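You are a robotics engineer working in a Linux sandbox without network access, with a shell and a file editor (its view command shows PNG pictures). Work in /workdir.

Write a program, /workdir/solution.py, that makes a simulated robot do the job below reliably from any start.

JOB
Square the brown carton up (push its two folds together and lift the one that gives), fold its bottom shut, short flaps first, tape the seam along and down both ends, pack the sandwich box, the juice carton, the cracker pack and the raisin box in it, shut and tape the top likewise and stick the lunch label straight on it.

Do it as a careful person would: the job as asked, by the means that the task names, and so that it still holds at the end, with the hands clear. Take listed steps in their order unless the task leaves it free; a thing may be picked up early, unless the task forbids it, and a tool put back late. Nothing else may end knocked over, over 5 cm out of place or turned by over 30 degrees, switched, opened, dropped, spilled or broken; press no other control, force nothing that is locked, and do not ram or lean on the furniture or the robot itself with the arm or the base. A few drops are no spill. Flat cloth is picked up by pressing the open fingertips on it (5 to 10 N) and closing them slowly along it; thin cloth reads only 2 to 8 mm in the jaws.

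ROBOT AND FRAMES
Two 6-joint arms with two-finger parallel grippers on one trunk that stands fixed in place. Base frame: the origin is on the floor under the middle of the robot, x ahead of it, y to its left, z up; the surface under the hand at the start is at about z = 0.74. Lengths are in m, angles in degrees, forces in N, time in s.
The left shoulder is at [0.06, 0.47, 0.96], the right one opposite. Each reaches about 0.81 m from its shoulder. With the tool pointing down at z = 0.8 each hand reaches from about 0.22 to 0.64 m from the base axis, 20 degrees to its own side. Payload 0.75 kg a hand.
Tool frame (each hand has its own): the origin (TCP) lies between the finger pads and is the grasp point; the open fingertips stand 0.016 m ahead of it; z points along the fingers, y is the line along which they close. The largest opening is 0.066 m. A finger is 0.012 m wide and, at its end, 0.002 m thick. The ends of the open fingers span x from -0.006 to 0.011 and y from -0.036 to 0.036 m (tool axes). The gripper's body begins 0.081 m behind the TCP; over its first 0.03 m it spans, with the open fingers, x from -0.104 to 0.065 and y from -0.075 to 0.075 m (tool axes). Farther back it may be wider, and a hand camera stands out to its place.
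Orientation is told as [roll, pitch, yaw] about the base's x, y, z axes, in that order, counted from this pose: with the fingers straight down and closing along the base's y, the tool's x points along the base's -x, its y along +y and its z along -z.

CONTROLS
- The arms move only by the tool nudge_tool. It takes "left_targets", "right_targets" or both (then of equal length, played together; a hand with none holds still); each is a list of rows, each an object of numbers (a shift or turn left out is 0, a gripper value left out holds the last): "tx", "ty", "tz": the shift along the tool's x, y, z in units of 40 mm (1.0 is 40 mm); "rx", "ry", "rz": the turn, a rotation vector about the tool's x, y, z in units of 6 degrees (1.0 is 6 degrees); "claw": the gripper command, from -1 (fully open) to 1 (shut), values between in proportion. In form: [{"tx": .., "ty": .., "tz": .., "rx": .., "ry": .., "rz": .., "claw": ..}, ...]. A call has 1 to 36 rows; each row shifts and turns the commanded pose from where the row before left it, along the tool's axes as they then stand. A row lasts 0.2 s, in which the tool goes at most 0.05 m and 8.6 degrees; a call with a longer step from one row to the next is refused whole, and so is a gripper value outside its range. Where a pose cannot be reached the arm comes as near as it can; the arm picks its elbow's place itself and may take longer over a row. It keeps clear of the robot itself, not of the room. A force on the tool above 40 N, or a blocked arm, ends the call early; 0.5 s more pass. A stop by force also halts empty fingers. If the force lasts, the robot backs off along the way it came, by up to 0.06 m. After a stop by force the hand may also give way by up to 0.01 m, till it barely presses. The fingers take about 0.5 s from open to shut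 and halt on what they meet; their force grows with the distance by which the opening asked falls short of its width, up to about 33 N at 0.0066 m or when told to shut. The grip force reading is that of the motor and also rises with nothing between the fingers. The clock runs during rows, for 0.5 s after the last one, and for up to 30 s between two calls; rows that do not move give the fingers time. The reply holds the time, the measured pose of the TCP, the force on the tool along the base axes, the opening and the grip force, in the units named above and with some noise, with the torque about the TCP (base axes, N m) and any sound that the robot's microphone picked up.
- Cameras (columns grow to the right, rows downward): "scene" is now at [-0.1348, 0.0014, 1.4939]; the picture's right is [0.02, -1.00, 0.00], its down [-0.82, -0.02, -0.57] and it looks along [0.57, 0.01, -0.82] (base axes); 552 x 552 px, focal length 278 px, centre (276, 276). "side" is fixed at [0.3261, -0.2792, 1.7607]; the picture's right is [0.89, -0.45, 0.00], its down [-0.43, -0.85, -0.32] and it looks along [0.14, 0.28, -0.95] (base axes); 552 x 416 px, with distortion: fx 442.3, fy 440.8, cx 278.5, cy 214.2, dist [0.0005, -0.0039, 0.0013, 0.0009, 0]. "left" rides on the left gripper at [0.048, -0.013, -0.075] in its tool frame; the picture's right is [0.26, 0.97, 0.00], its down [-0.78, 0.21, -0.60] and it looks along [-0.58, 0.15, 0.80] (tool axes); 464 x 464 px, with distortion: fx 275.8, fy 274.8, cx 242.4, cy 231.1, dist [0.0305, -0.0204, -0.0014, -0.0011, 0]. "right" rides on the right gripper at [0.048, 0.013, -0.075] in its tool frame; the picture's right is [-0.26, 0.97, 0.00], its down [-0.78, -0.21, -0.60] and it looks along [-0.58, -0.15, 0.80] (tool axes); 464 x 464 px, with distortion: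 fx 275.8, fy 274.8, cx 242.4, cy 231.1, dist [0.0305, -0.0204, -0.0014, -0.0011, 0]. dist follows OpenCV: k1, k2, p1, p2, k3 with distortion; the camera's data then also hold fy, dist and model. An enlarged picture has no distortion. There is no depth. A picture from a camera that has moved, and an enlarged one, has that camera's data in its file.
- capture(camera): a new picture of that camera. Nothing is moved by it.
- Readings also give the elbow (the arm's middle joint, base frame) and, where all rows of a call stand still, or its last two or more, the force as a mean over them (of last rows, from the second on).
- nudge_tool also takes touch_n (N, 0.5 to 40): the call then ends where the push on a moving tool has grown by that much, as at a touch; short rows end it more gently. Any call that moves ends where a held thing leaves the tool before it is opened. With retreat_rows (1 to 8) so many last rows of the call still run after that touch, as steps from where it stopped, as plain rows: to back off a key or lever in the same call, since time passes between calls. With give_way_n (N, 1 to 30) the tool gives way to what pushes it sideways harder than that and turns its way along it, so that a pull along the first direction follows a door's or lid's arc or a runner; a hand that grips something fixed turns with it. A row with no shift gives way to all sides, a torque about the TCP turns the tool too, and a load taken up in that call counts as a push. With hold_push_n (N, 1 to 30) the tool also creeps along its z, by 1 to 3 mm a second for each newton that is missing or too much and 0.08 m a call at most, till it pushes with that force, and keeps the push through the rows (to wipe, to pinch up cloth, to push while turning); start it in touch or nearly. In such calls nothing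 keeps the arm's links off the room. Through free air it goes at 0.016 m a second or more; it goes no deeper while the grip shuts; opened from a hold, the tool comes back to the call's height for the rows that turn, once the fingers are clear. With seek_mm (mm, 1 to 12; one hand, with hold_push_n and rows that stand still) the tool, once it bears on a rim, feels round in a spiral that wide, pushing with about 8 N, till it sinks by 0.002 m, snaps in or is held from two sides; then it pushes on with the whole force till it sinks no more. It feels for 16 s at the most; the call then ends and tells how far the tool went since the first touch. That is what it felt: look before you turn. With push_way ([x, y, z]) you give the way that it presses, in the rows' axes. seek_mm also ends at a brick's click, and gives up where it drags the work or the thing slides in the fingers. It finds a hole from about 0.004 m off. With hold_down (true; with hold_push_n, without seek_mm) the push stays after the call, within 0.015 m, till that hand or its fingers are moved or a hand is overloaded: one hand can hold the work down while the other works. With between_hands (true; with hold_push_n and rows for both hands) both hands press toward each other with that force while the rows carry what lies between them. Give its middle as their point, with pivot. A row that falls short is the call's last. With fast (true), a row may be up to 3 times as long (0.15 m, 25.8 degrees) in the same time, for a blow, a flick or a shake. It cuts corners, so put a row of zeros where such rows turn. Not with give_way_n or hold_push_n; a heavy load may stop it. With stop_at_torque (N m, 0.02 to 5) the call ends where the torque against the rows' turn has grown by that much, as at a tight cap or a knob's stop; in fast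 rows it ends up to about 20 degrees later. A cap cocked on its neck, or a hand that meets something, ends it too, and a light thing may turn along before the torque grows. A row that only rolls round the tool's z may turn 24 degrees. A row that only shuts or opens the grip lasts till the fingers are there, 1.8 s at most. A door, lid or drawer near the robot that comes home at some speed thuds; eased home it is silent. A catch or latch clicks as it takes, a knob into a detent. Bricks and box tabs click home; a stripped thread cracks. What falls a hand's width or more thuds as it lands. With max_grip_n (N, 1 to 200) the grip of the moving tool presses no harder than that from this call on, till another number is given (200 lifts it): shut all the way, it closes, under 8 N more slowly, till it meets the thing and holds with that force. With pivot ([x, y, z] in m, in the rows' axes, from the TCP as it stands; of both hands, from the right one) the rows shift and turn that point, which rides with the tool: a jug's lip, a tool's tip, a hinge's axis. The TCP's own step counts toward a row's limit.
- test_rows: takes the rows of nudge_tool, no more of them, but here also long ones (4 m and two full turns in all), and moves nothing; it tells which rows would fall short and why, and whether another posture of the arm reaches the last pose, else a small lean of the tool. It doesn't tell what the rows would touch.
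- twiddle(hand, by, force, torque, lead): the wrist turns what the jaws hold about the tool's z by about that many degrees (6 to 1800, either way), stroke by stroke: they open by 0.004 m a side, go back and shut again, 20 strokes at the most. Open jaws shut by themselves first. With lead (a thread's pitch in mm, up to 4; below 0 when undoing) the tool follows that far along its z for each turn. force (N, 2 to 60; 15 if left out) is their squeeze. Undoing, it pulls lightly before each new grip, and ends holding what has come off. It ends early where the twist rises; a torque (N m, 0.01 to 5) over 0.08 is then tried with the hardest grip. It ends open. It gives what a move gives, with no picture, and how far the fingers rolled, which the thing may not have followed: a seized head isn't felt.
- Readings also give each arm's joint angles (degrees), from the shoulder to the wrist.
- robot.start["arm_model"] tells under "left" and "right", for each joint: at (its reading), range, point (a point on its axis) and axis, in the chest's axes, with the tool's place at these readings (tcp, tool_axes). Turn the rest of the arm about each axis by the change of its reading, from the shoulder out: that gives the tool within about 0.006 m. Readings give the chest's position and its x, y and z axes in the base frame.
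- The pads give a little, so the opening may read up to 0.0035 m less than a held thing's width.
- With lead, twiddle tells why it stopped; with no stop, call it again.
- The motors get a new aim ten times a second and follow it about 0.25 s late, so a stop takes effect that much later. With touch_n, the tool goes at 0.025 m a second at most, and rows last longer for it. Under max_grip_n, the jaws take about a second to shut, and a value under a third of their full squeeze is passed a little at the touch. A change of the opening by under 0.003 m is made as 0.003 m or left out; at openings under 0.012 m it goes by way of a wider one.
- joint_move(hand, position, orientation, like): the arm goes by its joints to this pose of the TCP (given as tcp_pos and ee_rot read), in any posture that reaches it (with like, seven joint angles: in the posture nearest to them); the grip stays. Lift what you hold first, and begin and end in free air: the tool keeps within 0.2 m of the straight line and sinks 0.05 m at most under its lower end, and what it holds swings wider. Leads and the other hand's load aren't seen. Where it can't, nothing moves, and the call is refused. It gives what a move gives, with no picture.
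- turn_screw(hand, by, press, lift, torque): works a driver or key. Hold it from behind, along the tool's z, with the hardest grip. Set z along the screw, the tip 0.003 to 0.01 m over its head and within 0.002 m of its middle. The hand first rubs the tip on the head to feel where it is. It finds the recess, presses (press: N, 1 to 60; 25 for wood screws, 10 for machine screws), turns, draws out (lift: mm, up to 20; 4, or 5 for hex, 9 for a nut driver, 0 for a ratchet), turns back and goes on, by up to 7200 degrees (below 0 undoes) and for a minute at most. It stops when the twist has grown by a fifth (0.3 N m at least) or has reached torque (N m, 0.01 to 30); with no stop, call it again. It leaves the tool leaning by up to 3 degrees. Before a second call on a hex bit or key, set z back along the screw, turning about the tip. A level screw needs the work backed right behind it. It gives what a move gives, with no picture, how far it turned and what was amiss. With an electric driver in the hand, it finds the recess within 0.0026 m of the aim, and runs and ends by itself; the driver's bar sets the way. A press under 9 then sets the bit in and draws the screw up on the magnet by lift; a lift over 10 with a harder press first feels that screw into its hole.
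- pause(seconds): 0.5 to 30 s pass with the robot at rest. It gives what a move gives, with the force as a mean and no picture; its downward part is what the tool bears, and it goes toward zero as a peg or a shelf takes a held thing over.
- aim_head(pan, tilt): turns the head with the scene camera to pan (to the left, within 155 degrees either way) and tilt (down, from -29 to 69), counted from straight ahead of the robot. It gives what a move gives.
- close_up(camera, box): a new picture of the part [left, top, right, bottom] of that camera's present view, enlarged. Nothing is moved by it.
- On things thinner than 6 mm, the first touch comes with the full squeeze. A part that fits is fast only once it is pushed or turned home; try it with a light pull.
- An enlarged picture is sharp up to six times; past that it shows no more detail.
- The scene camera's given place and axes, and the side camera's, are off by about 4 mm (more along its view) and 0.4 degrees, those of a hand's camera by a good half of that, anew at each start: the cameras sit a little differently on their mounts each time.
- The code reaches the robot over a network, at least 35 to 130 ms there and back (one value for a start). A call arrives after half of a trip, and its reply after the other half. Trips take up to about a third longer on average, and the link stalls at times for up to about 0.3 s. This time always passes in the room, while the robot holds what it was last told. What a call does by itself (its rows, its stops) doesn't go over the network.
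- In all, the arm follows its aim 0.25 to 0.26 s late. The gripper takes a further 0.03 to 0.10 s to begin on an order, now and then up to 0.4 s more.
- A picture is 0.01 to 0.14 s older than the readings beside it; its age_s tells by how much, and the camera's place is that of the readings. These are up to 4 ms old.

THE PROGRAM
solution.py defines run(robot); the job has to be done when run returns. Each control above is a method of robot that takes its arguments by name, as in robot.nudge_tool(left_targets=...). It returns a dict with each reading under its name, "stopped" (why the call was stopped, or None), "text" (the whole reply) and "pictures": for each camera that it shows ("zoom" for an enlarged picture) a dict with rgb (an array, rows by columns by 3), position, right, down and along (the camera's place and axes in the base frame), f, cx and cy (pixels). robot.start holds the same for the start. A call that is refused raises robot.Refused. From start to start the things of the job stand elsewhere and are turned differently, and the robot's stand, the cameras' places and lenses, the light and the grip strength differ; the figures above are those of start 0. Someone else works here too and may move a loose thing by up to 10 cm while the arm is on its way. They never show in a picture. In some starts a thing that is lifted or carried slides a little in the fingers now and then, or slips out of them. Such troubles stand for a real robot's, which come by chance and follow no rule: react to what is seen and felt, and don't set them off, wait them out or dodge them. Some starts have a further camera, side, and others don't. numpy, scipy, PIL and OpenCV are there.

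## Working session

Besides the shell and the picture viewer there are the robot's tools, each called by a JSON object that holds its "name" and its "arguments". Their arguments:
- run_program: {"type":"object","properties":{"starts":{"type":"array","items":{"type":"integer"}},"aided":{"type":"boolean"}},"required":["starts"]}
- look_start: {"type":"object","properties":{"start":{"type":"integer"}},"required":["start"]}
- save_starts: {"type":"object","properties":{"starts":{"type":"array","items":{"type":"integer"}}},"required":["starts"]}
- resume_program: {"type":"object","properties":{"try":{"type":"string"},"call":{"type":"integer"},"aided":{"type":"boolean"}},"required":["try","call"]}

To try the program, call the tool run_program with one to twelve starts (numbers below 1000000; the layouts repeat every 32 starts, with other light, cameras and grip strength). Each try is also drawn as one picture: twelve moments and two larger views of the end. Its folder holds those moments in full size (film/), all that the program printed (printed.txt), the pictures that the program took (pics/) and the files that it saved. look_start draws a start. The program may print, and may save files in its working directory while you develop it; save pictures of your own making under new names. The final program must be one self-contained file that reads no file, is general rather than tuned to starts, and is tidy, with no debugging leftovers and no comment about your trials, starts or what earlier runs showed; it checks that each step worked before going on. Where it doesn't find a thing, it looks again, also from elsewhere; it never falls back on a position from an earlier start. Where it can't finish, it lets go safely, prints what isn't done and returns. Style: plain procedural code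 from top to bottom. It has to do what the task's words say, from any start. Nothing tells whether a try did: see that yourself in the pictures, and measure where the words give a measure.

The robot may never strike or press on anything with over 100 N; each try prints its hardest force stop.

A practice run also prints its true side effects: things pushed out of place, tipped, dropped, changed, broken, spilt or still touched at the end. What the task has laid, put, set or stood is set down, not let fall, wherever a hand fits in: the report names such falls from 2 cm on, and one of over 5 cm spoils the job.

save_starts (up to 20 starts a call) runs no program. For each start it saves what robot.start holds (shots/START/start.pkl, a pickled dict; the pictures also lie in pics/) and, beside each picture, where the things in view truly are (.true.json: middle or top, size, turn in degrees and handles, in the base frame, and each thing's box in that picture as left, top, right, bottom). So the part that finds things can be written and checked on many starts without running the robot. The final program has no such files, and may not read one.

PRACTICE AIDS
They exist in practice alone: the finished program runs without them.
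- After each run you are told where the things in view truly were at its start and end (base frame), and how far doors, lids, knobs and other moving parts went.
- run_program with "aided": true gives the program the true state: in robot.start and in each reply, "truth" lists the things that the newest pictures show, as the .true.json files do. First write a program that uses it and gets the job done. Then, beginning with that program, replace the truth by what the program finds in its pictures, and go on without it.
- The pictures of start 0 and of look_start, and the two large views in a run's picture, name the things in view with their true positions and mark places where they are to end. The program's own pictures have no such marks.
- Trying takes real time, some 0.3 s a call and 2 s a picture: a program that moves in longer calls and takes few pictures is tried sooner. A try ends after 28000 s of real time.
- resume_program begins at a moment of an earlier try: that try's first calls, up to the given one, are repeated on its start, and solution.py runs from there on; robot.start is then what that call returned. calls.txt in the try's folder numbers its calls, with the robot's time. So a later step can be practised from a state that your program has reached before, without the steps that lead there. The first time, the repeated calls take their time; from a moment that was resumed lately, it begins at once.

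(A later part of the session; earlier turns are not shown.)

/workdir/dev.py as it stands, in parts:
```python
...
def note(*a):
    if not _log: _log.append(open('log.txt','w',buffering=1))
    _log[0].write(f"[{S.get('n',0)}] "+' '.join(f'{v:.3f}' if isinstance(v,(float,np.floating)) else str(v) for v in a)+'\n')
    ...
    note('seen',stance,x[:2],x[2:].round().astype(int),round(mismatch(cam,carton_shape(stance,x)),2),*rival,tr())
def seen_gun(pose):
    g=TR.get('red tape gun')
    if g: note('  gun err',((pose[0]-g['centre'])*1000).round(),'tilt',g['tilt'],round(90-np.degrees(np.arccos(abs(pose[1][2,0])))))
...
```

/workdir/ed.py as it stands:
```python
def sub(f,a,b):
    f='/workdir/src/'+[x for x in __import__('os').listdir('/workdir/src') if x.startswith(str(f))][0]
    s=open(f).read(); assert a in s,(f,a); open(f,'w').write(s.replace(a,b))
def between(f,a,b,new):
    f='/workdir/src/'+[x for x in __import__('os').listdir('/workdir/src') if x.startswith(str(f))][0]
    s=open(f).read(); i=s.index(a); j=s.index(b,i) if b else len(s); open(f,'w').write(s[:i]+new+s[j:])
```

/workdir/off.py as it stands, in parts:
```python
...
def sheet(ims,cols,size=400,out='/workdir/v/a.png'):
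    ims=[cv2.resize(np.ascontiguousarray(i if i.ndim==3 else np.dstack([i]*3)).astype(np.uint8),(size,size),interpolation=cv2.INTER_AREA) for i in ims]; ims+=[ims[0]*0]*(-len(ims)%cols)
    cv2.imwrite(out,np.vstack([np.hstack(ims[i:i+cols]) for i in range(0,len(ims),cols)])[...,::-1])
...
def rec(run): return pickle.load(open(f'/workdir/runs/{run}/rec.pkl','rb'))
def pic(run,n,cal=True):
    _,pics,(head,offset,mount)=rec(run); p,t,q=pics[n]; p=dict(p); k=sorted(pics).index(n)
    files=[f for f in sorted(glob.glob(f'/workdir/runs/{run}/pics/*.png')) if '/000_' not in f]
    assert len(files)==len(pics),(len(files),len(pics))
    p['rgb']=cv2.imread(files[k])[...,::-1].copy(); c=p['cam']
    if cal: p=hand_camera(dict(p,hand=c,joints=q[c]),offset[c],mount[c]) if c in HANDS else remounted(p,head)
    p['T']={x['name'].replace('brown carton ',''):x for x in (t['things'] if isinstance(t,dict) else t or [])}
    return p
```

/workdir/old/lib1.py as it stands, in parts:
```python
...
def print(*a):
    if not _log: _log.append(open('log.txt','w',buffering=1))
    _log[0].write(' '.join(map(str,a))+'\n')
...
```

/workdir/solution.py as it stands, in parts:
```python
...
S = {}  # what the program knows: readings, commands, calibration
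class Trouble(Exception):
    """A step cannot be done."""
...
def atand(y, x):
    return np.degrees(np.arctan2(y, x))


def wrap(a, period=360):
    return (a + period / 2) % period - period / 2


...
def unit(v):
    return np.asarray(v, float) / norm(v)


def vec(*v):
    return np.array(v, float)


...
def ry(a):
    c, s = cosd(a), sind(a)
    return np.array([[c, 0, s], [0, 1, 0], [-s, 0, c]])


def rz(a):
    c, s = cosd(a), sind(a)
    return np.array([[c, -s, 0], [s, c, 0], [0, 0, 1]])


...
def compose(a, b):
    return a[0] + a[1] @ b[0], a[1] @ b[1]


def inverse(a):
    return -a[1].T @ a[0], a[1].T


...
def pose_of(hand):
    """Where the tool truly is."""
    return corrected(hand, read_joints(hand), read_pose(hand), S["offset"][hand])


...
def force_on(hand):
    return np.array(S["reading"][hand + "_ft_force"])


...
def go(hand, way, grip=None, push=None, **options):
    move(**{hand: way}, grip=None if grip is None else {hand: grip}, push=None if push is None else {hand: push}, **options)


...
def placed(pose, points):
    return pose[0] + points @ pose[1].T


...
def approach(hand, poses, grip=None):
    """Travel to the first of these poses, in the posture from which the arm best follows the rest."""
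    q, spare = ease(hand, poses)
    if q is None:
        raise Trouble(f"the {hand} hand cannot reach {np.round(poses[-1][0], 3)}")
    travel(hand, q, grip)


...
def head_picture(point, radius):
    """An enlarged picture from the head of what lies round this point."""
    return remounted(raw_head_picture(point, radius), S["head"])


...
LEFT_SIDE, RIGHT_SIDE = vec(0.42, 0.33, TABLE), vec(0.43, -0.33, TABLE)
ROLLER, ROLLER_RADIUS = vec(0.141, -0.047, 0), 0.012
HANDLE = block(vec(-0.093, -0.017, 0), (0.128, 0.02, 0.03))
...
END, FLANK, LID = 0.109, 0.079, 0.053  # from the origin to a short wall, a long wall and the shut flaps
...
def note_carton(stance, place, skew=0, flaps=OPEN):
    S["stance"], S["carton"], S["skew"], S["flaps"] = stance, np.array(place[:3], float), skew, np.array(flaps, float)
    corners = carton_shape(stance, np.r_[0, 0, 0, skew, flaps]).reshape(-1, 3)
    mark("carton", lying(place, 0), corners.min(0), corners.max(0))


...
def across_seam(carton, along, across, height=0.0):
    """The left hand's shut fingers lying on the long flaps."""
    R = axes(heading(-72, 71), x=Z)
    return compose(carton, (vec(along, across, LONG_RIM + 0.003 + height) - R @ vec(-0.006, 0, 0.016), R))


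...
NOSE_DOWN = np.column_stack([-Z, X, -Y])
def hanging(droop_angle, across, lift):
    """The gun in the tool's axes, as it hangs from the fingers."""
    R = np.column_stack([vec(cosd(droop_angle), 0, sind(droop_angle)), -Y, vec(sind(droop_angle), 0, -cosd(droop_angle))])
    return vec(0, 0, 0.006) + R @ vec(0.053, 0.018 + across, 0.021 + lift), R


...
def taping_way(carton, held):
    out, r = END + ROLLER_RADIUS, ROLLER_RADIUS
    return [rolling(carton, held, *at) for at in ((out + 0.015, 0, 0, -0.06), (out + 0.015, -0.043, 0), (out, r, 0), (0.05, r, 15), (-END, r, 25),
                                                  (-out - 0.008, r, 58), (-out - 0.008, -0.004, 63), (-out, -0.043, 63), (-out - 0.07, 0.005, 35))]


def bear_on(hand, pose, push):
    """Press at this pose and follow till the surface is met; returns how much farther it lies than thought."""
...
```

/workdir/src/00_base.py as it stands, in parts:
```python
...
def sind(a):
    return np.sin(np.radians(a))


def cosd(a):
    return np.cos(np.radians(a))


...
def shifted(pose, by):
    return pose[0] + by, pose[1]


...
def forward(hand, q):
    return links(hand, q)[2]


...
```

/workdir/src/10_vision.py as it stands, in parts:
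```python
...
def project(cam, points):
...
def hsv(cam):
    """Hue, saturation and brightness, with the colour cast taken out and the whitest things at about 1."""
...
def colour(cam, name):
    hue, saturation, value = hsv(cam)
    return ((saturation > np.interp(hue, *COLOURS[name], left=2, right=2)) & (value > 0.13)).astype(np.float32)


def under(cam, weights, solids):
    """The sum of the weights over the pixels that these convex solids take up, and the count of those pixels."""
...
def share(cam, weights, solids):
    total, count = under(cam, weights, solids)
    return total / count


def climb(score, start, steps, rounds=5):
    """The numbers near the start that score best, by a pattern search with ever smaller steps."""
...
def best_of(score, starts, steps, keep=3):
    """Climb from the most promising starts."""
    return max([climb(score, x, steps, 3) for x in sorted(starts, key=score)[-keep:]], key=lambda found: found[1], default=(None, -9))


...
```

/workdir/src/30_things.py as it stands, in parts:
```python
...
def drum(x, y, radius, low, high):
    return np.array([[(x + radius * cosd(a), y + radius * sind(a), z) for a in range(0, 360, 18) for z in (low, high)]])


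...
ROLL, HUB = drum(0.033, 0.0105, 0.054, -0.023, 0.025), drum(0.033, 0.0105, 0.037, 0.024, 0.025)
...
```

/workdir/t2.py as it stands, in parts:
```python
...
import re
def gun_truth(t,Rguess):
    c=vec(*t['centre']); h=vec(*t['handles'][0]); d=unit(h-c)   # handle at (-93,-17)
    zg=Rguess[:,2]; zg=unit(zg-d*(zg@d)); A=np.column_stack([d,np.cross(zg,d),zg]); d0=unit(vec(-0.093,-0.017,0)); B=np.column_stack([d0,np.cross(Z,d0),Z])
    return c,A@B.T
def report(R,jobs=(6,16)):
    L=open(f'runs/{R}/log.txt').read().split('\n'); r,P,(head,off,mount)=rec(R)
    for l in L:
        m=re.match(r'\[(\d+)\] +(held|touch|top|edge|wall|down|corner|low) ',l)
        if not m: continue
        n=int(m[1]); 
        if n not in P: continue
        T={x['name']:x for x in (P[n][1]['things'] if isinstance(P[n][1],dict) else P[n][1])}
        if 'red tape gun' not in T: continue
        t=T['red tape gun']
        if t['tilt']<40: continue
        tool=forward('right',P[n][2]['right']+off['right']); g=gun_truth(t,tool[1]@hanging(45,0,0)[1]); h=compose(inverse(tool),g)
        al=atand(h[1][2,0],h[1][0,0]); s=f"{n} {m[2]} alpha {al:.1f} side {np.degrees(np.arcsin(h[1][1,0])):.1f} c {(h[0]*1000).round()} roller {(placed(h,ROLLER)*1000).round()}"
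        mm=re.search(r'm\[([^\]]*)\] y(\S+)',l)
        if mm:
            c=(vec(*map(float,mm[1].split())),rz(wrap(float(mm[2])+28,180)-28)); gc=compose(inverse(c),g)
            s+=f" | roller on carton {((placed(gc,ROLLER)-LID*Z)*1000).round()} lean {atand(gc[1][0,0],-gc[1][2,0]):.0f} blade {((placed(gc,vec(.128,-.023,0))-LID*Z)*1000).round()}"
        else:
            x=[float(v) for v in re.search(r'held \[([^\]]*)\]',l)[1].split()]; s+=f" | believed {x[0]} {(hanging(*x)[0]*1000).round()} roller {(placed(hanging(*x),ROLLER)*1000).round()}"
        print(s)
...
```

View /workdir/v/a.png

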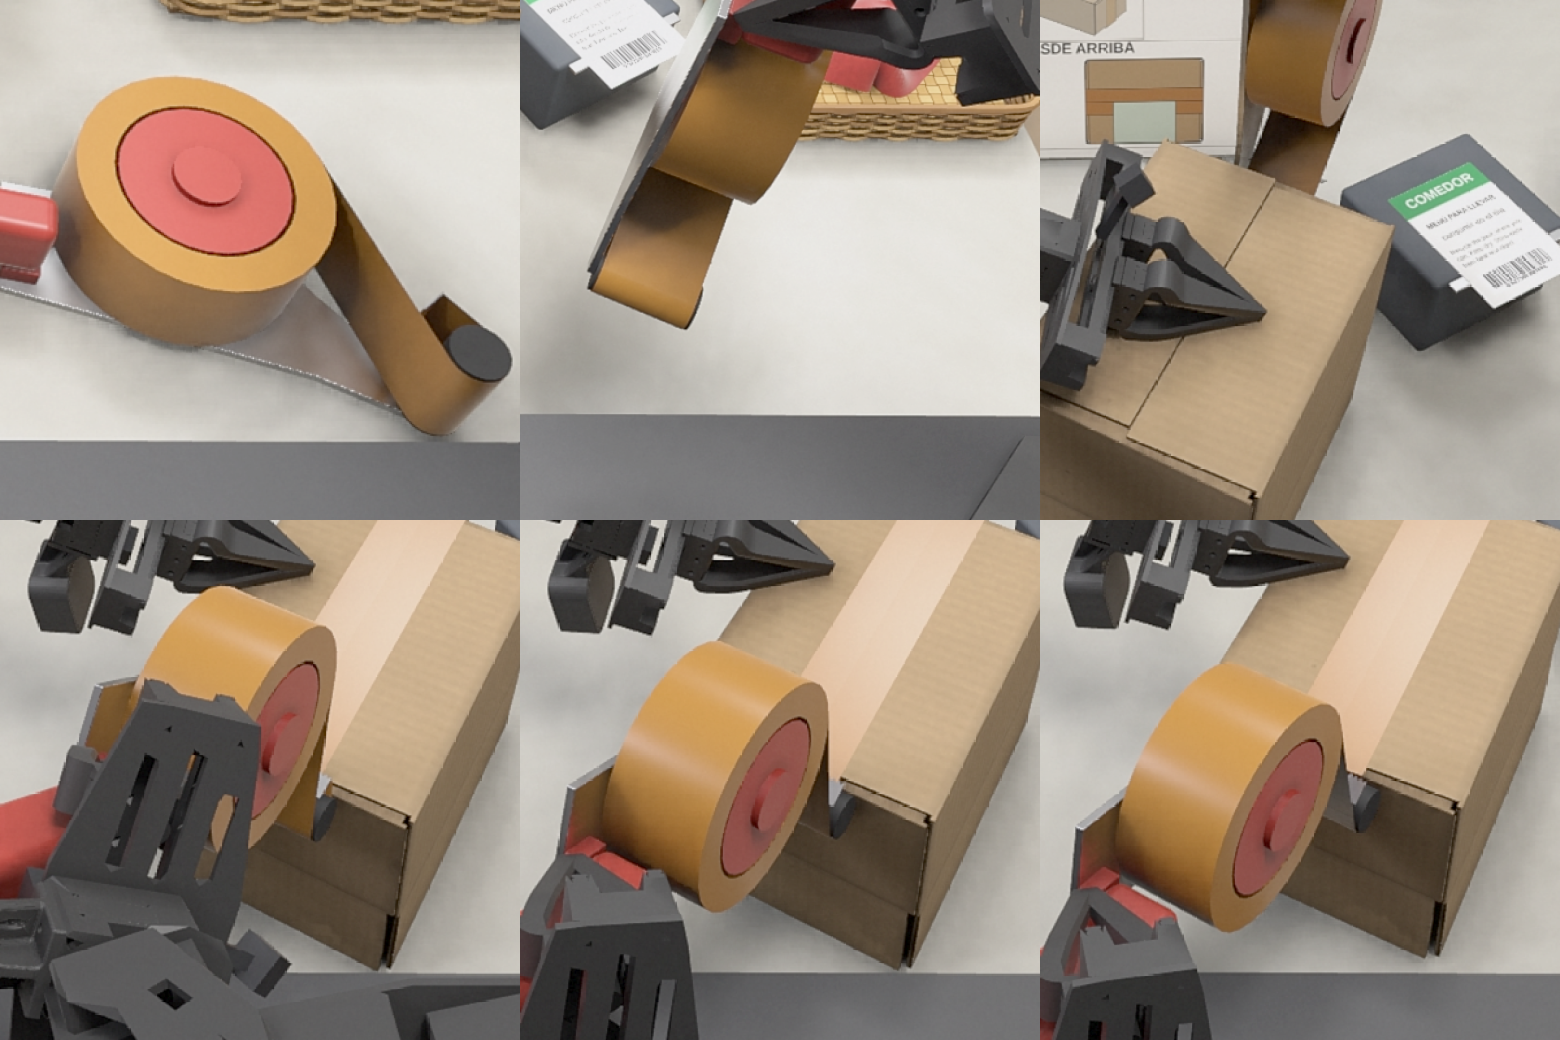

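```bash
cd /workdir && python3 - <<'E'
from ed import *
sub(30,'vec(0.141, -0.047, 0), 0.012','vec(0.1415, -0.0505, 0), 0.012')
s=open('dev.py').read()
s=s.replace('''def seen_gun(pose):''','''def gun_truth(t,Rguess):
    c=vec(*t['centre']); d=unit(vec(*t['handles'][0])-c); zg=Rguess[:,2]; zg=unit(zg-d*(zg@d)); d0=unit(vec(-0.093,-0.017,0))
    return c,np.column_stack([d,np.cross(zg,d),zg])@np.column_stack([d0,np.cross(Z,d0),Z]).T
def wg(tag):
    if not WATCH: return
    head_picture(vec(*S['carton'][:2],0.9),0.3); t=TR['red tape gun']; tool=pose_of('right'); g=gun_truth(t,tool[1]@hanging(45,0,0)[1]); h=compose(inverse(tool),g)
    f=TR['brown carton']; R=rz(wrap(f['yaw']+28,180)-28); m=vec(*f['centre']); m=m+R[:,1]*0.077*np.sign((vec(*S['carton'][:2],0)-m)@R[:,1]); gc=compose(inverse((m+LID*Z,R)),g)
    note(f" {tag} roller {(placed(gc,ROLLER)*1000).round()} lean {atand(gc[1][0,0],-gc[1][2,0]):.0f} skew {np.degrees(np.arcsin(gc[1][1,0])):.0f} al {atand(h[1][2,0],h[1][0,0]):.0f} side {np.degrees(np.arcsin(h[1][1,0])):.0f} F {(force_on('right')@R).round()} m {m[:2]}")
def seen_gun(pose):''')
open('dev.py','w').write(s)
E
cat > exp.py <<'E'
def draw_tape(carton, held):
    u, w = carton[1][:, 0], carton[1][:, 1]
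    out, r, low = END + ROLLER_RADIUS, ROLLER_RADIUS, -0.043
    def at(along, height, lean, da=0):
        R=ry(-lean)@NOSE_DOWN@ry(da)
        return compose(carton, compose((vec(along, 0, LID + height) - R @ ROLLER, R), inverse(held)))
    approach("left", [across_seam(carton, 0, -0.04, 0.06), across_seam(carton, 0, -0.032)], grip=0)
    go("left", across_seam(carton, 0, -0.032), speed=0.05, push=-10 * Z)
    go("left", across_seam(carton, 0, -0.032), push=-20 * Z, least=3)
    note_carton(S["stance"], S["carton"], S["skew"], (90, 90, 70, 70))
    S["point"]["right"] = placed(held, ROLLER)
    approach("right", taping_way(carton, held))
    go("right", at(out + 0.015, low, 0), speed=0.07)
    wg('free')
    go("right", at(out, low, 0), speed=0.03)
    far = out - bear_on("right", at(out, low, 0), -9 * u)
    go("right", [at(far, -0.015, 0), at(far, r + 0.006, 0)], speed=0.035)
    wg('up')
    go("right", at(END - 0.006, r + 0.003, 6), speed=0.02, push=-6 * Z - u, least=4)
    top = r - bear_on("right", at(END - 0.008, r, 8), -12 * Z)
    go("right", at(0.05, top, 15), speed=0.04)
    go("left", across_seam(carton, 0, -0.032, 0.006), push=0 * Z, least=2)
    go("left", across_seam(carton, 0.02, 0.045, 0.03))
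    go("left", across_seam(carton, 0.02, 0.045), speed=0.05)
    go("left", across_seam(carton, 0.02, 0.045), push=-15 * Z, least=3)
    top -= bear_on("right", at(0.05, top, 15), -12 * Z)
    go("right", [at(0, top, 18), at(-END + 0.004, top, 22)], speed=0.04)
    wg('end')
    go("right", at(-END, top, 50), push=-6 * Z)
    go("right", at(-out - 0.008, r + 0.003, 58), speed=0.03, push=-2 * Z)
    for lean,da,h0,F in ((63,6,-0.012,10),(63,0,-0.015,10),(63,-6,-0.015,10),(55,0,-0.015,10),(63,12,-0.015,10)):
        note('--',lean,da,h0,F)
        go("right", at(-out - 0.012, h0, lean,da), speed=0.03, push=0 * Z)
        wg('free')
        go("right", at(-out, h0, lean,da), push=F*u, speed=0.03, least=3)
        wg('wall')
        go("right", at(-out, low, lean,da), speed=0.03)
        wg('low')
        go("right", at(-out - 0.012, low, lean,da), speed=0.04, push=0 * Z)
    raise Trouble('stop')
def see_to(f,*a):
    try: f(*a)
    except Trouble as e: note('T',e)
    raise Trouble('until')
E
cat > mk.sh <<'E'
#!/bin/bash
# mk.sh 'python settings' [exp.py] : dev build
cd /workdir; cat src/[0-8]*.py dev.py $2 > solution.py; echo "$1" >> solution.py; python3 -m py_compile solution.py && echo built
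E
./mk.sh "RESUME=('060_start4',6)" exp.py; grep "==" runs/060_start4/log.txt | cut -c1-12 | tr '\n' ' '
```

```text
built
[0] == 0 get [55] == 1 sq [94] == 2 st [119] == 3 f [131] == 4 t [142] == 5 f [172] == 6 t [237] == 7 l [263] == 8 s [275] == 9 p [296] == 10  [317] == 11  [338] == 12  [359] == 13  [371] == 14  [382] == 15  [412] == 16  [477] == 17  [562] == end 
```

{"name": "resume_program", "arguments": {"try": "060_start4", "call": 172, "aided": true}}

```text
start 4: the program ran to its end; ended at 440 s after 76 calls; force stops 0; side effects: lunch carton back bottom is still touched; lunch tape gun is still touched; picture: runs/061_start4/film.png
truly, at the start (base frame, m): brown carton middle [0.454, 0.088, 0.742], turned -88.0 degrees; sandwich box middle [0.513, 0.387, 0.764], turned -86.0 degrees; brown carton inside top [0.409, 0.086, 0.819], turned -88.0 degrees; juice carton middle [0.435, 0.382, 0.763], turned -86.0 degrees; cracker pack middle [0.362, 0.378, 0.758], turned -86.0 degrees; raisin box middle [0.292, 0.373, 0.755], turned -86.0 degrees; lunch label middle [0.497, -0.257, 0.815], turned -59.0 degrees; lunch tray middle [0.405, 0.38, 0.745], turned -86.0 degrees; brown carton back bottom flap middle [0.37, -0.065, 0.751], turned to 0.4 degrees (shut 90.0, open 0.0); brown carton front bottom flap middle [0.365, 0.085, 0.742], turned to 0.0 degrees (shut 90.0, open 0.0); brown carton left bottom flap middle [0.368, 0.115, 0.748], turned to 0.0 degrees (shut 90.0, open 0.0); brown carton back wall middle [0.459, -0.062, 0.751], turned to 178.0 degrees (shut 90.0, open 0.0); brown carton left wall middle [0.453, 0.118, 0.748], turned to 2.0 degrees (shut 90.0, open 0.0); brown carton left top flap middle [0.538, 0.121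, 0.748], turned to 0.0 degrees (shut 90.0, open 0.0); teal t-shirt middle [0.708, 0.509, 0.788], its own corners (two of the hem, then the upper outer ends) [[0.716, 0.415, 0.748], [0.689, 0.519, 0.746], [0.837, 0.428, 0.756], [0.648, 0.44, 0.745]], the middle of its top edge [0.74, 0.619, 0.749], 12% lying open; brown carton front top flap middle [0.543, 0.091, 0.742], turned to 0.0 degrees (shut 90.0, open 0.0)
truly, at the end (base frame, m): brown carton middle [0.323, -0.122, 0.866], turned -24.0 degrees; sandwich box middle [0.513, 0.387, 0.764], turned -86.0 degrees; brown carton inside top [0.354, -0.052, 0.911], turned -24.0 degrees; juice carton middle [0.435, 0.382, 0.763], turned -86.0 degrees; cracker pack middle [0.362, 0.378, 0.758], turned -86.0 degrees; raisin box middle [0.292, 0.373, 0.755], turned -86.0 degrees; lunch label middle [0.497, -0.257, 0.815], turned -59.0 degrees; brown carton back bottom flap middle [0.375, -0.019, 0.917], turned to 90.3 degrees (shut 90.0, open 0.0); brown carton back wall middle [0.391, 0.016, 0.866], turned to 92.5 degrees (shut 90.0, open 0.0); brown carton right bottom flap middle [0.42, -0.08, 0.913], turned to 90.0 degrees (shut 90.0, open 0.0); red tape gun middle [0.12, 0.025, 0.982], turned -23.0 degrees; brown carton front bottom flap middle [0.338, -0.087, 0.917], turned to 90.1 degrees (shut 90.0, open 0.0); brown carton left bottom flap middle [0.293, -0.027, 0.913], turned to 90.0 degrees (shut 90.0, open 0.0); brown carton right wall middle [0.454, -0.096, 0.866], turned to 87.5 degrees (shut 90.0, open 0.0); brown carton left wall middle [0.259, -0.01, 0.866], turned to 87.5 degrees (shut 90.0, open 0.0); brown carton back top flap middle [0.39, 0.014, 0.778], turned to 2.0 degrees (shut 90.0, open 0.0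)
truly, parts that move: brown carton back bottom flap turns from 90 (shut) to 0 (open) degrees: 0.4 at the start, -0.8 to 90.3 on the way, 90.3 at the end; brown carton front bottom flap turns from 90 (shut) to 0 (open) degrees: 0 at the start, -1.3 to 90.3 on the way, 90.1 at the end; brown carton left bottom flap turns from 90 (shut) to 0 (open) degrees: 0 at the start, 0 to 128.7 on the way, 90 at the end; brown carton back wall turns from 90 (shut) to 0 (open) degrees: 178 at the start, 45 to 178 on the way, 92.5 at the end; brown carton left wall turns from 90 (shut) to 0 (open) degrees: 2 at the start, 2 to 135 on the way, 87.5 at the end; brown carton left top flap turns from 90 (shut) to 0 (open) degrees: 0 at the start, 0 to 0 on the way, -0 at the end; brown carton front top flap turns from 90 (shut) to 0 (open) degrees: 0 at the start, -0.2 to 2.9 on the way, 0.5 at the end; brown carton back top flap turns from 90 (shut) to 0 (open) degrees: 0 at the start, -0.7 to 2.9 on the way, 2 at the end
Stopped, since until. Not done: tape the bottom; lay it on its end; stand it upright; pack the sandwich box; pack the juice carton; pack the cracker pack; pack the raisin box; fold the short top flaps; turn it for taping; fold the long top flaps; tape the top; stick the label on
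```

```bash
cd /workdir && cat $(ls -d runs/* | tail -1)/log.txt | sed -E 's/  */ /g; s/\[ /[/g; s/([0-9])\.([] ])/\1\2/g' | cut -c1-130
```

```text
[173] seen bottom up [0.355 -0.054] [-26 4 88 91 54 52] 0.040 | m[0.351 -0.056 0.866] y-26.0 t90 fbf=52 ftf=2 lbf=89 rbf=89
[178] gun [-2.625 -7.125 0 ] 0.904
[181] gun width 0.022
[185] held [50.75 0.004 0.004] 0.626 0.022
[185] gun err [3 -8 -7] tilt 94 83
[191] free roller [135 2 -32] lean 0 skew -2 al 49 side -0 F [-7 -11 -8] m [0.348 -0.051]
[193] heard: rip
[193] bear 8.000 [15.2 4.4 -2 ]
[194] bear 16.000 [19.5 5.9 -0.7]
[196] heard: rip
[197] up roller [43 16 29] lean -6 skew -2 al 48 side -1 F [-6 -13 -12] m [0.349 -0.051]
[199] bear 5.900 [8.1 7.6 9.1]
[200] bear 6.400 [7.5 6 11.7]
[202] heard: rip
[207] bear -1.200 [4.1 4 9.2]
[208] heard: rip
[208] bear -1.400 [-4.1 -8 -3.1]
[210] heard: rip, rip, rip, rip
[211] end roller [-94 -4 12] lean 25 skew -4 al 47 side -2 F [5 -7 3] m [0.349 -0.051]
[213] -- 63 6 -0.012 10
[215] free roller [-133 -7 -14] lean 64 skew 2 al 47 side -2 F [-11 11 -5] m [0.349 -0.051]
[216] heard: rip
[217] wall roller [-118 -5 -11] lean 64 skew 1 al 46 side 1 F [-18 11 -4] m [0.35 -0.052]
[218] heard: rip
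[219] low roller [-118 -11 -38] lean 64 skew -2 al 44 side 2 F [-9 -0 1] m [0.353 -0.051]
[220] -- 63 0 -0.015 10
[222] free roller [-145 -12 -18] lean 61 skew -8 al 44 side 1 F [8 -8 -5] m [0.353 -0.051]
[223] heard: rip
[224] wall roller [-121 -11 -18] lean 63 skew -10 al 44 side 2 F [-16 13 -5] m [0.354 -0.051]
[225] heard: rip
[226] low roller [-120 -10 -39] lean 63 skew -10 al 44 side 2 F [-6 -1 2] m [0.352 -0.051]
[227] -- 63 -6 -0.015 10
[229] free roller [-148 -9 -17] lean 60 skew -15 al 44 side 2 F [12 -13 -6] m [0.352 -0.052]
[231] wall roller [-123 -10 -22] lean 61 skew -17 al 43 side 3 F [-14 11 -6] m [0.352 -0.052]
[233] low roller [-124 -15 -36] lean 62 skew -19 al 41 side 3 F [-7 1 1] m [0.352 -0.052]
[234] -- 55 0 -0.015 10
[236] free roller [-152 -18 -23] lean 52 skew -12 al 41 side 3 F [-12 14 -3] m [0.352 -0.052]
[238] wall roller [-122 -17 -18] lean 53 skew -13 al 41 side 4 F [-17 14 -4] m [0.352 -0.052]
[240] low roller [-123 -19 -40] lean 53 skew -13 al 41 side 4 F [-8 1 2] m [0.353 -0.052]
[241] -- 63 12 -0.015 10
[243] free roller [-148 -20 -32] lean 59 skew 0 al 42 side 4 F [-10 10 -7] m [0.352 -0.052]
[245] wall roller [-119 -22 -27] lean 61 skew -1 al 41 side 4 F [-15 10 -6] m [0.353 -0.052]
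[247] low roller [-120 -23 -49] lean 61 skew -1 al 41 side 4 F [-8 0 2] m [0.354 -0.052]
[248] T stop
[248] == end t=440 cpu=3
```

```bash
cd /workdir && cat > t1.py <<'E'
exec(open('off.py').read())
R='061_start4'; P=rec(R)[1]
g=lambda im:(255*(im/255.)**0.7).astype(np.uint8)
ims=[g(pic(R,n)['rgb'][a:a+s,b:b+s]) for n,a,b,s in ((222,230,130,200),(243,230,130,200))]
for R,n in (('060_start4',185),('060_start13',189)):
    c=pic(R,n); t=c['T']['red tape gun']; _,P,(head,off,mount)=rec(R); tool=forward('right',P[n][2]['right']+off['right'])
    exec(open('t2.py').read().split('def report')[0].split('import re')[1]); G=gun_truth(t,tool[1]@hanging(45,0,0)[1]); G=shifted(G,vec(0.004,0.002,0))
    im=cv2.resize(g(c['rgb']),None,fx=2,fy=2,interpolation=cv2.INTER_CUBIC)
    for so in (ROLL,drum(*ROLLER[:2],0.012,-0.024,0.024)):
        for p in project(c,placed(G,so[0]))*2: cv2.circle(im,(int(p[0]),int(p[1])),2,(0,255,0),-1)
    ims.append(im[100:900,200:1000])
sheet(ims,4,450)
E
python3 t1.py
```

```text
Traceback (most recent call last):
  File "/workdir/t1.py", line 4, in <module>
    ims=[g(pic(R,n)['rgb'][a:a+s,b:b+s]) for n,a,b,s in ((222,230,130,200),(243,230,130,200))]
           ~~~^^^^^
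  File "<string>", line 24, in pic
AssertionError: (24, 23)
```

View /workdir/v/a.png

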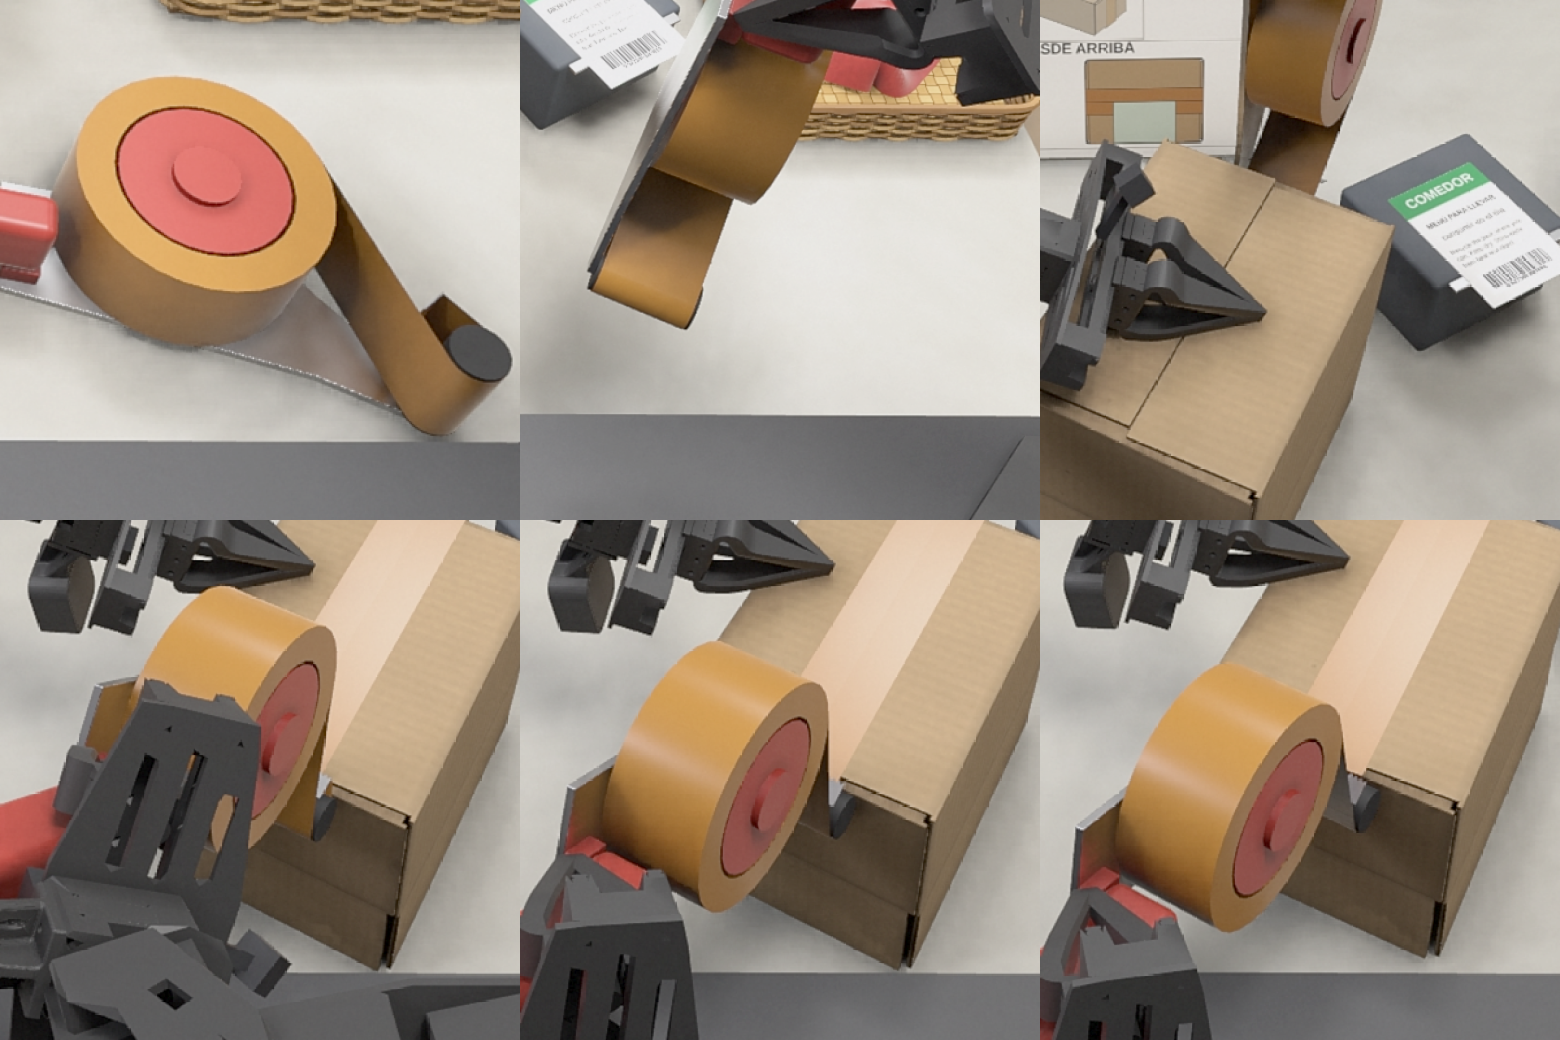

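```bash
cd /workdir && sed -i "s/    assert len(files)==len(pics),(len(files),len(pics))/    files=files[-len(pics):]/" off.py && python3 t1.py && echo ok
```

```text
ok
```

View /workdir/v/a.png

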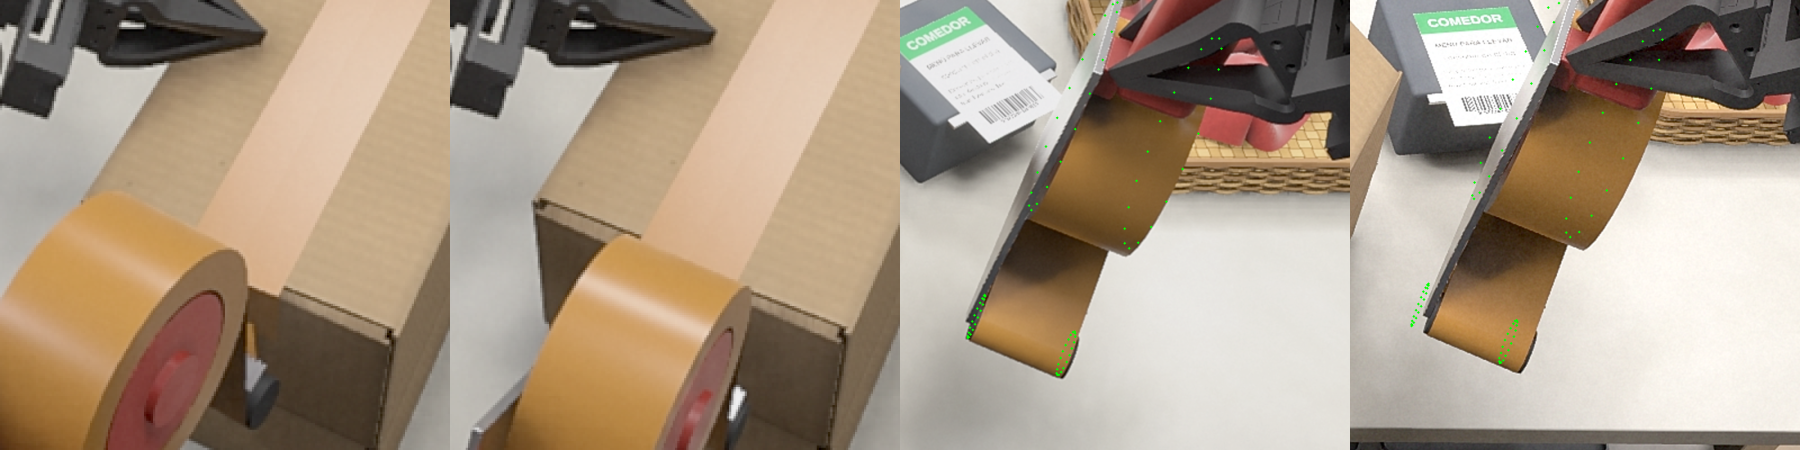

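```bash
cd /workdir && cat > t1.py <<'E'
exec(open('off.py').read()); exec(open('t2.py').read().split('def report')[0].split('import re')[1])
def hanging(a):
    R = np.column_stack([vec(cosd(a), 0, sind(a)), -Y, vec(sind(a), 0, -cosd(a))])
    return vec(0, 0, 0.006) + R @ vec(0.047, 0.0165, 0.014), R
for R in ('060_start4','060_start13','060_start0','059_start4','061_start4'):
    L=open(f'runs/{R}/log.txt').read().split('\n'); _,P,(head,off,mount)=rec(R)
    for n in [int(l[1:l.index(']')]) for l in L if '] held [' in l]:
        cam=pic(R,n); tool=forward('right',P[n][2]['right']+off['right']); G=compose(inverse(tool),gun_truth(cam['T']['red tape gun'],tool[1]@hanging(45)[1])); al=atand(G[1][2,0],G[1][0,0])
        strand = drum(*ROLLER[:2], ROLLER_RADIUS, -0.023, 0.025); strand[0, 8:16, :2] = 0.06, 0.045
        solids = np.concatenate([ROLL, strand]); tape=colour(cam,'tape'); out=[]
        for W in (tape-0.3, tape-(1-tape)*(hsv(cam)[2]>0.35)*(1-colour(cam,'red')), None):
            if W is None: c=colour(cam,'card')*(hsv(cam)[1]>0.3); W=c-(1-c)*(hsv(cam)[2]>0.35)*(1-colour(cam,'red'))
            f=lambda x: placed(compose(shifted(tool,x[1]*cam['right']+x[2]*cam['down']), hanging(x[0])), solids)
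            x,_=climb(lambda x: under(cam,W,f(x))[0], best_of(lambda x: under(cam, W, f(x))[0], [vec(a, 0, 0) for a in (30, 44, 58)], (3, 0.004, 0.004))[0],(1,.001,.001))
            out.append(f"{x[0]:.1f} {(x[1:]*1000).round()} {share(cam,tape,f(x)):.2f}")
        print(R,n,f'true {al:.1f}',((placed(G,ROLLER)-placed(hanging(al),ROLLER))*1000).round(),*out,sep=' | ')
E
python3 t1.py | sed 's/  */ /g'
```

```text
060_start4 | 185 | true 48.2 | [ 2. 0. -2.] | 47.2 [-4. 2.] 0.57 | 48.1 [-0. -2.] 0.57 | 52.8 [13. 4.] 0.54
060_start4 | 425 | true 48.8 | [ 2. -0. 1.] | 46.9 [-6. 0.] 0.56 | 51.9 [7. 2.] 0.53 | 52.7 [10. 3.] 0.52
060_start13 | 189 | true 48.2 | [-1. 0. 2.] | 46.5 [-2. 4.] 0.60 | 47.2 [ 0. -1.] 0.60 | 51.5 [12. 4.] 0.57
060_start13 | 444 | true 48.3 | [-1. -1. 3.] | 47.1 [-3. 2.] 0.59 | 47.2 [-2. -1.] 0.59 | 51.8 [12. 4.] 0.56
060_start0 | 185 | true 48.9 | [ 2. -4. -1.] | 47.2 [-0. -1.] 0.58 | 47.3 [ 1. -3.] 0.58 | 47.3 [ 0. -1.] 0.58
060_start0 | 441 | true 49.6 | [ 2. -5. -0.] | 48.0 [-3. 1.] 0.58 | 48.8 [ 0. -3.] 0.57 | 48.8 [ 0. -3.] 0.57
059_start4 | 193 | true 48.4 | [ 5. -1. 4.] | 47.2 [-6. 4.] 0.58 | 47.8 [-3. -1.] 0.58 | 52.2 [10. 5.] 0.55
061_start4 | 185 | true 48.0 | [ 2. 1. -1.] | 47.4 [-4. 0.] 0.57 | 51.6 [9. 2.] 0.54 | 52.0 [11. 3.] 0.54
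```

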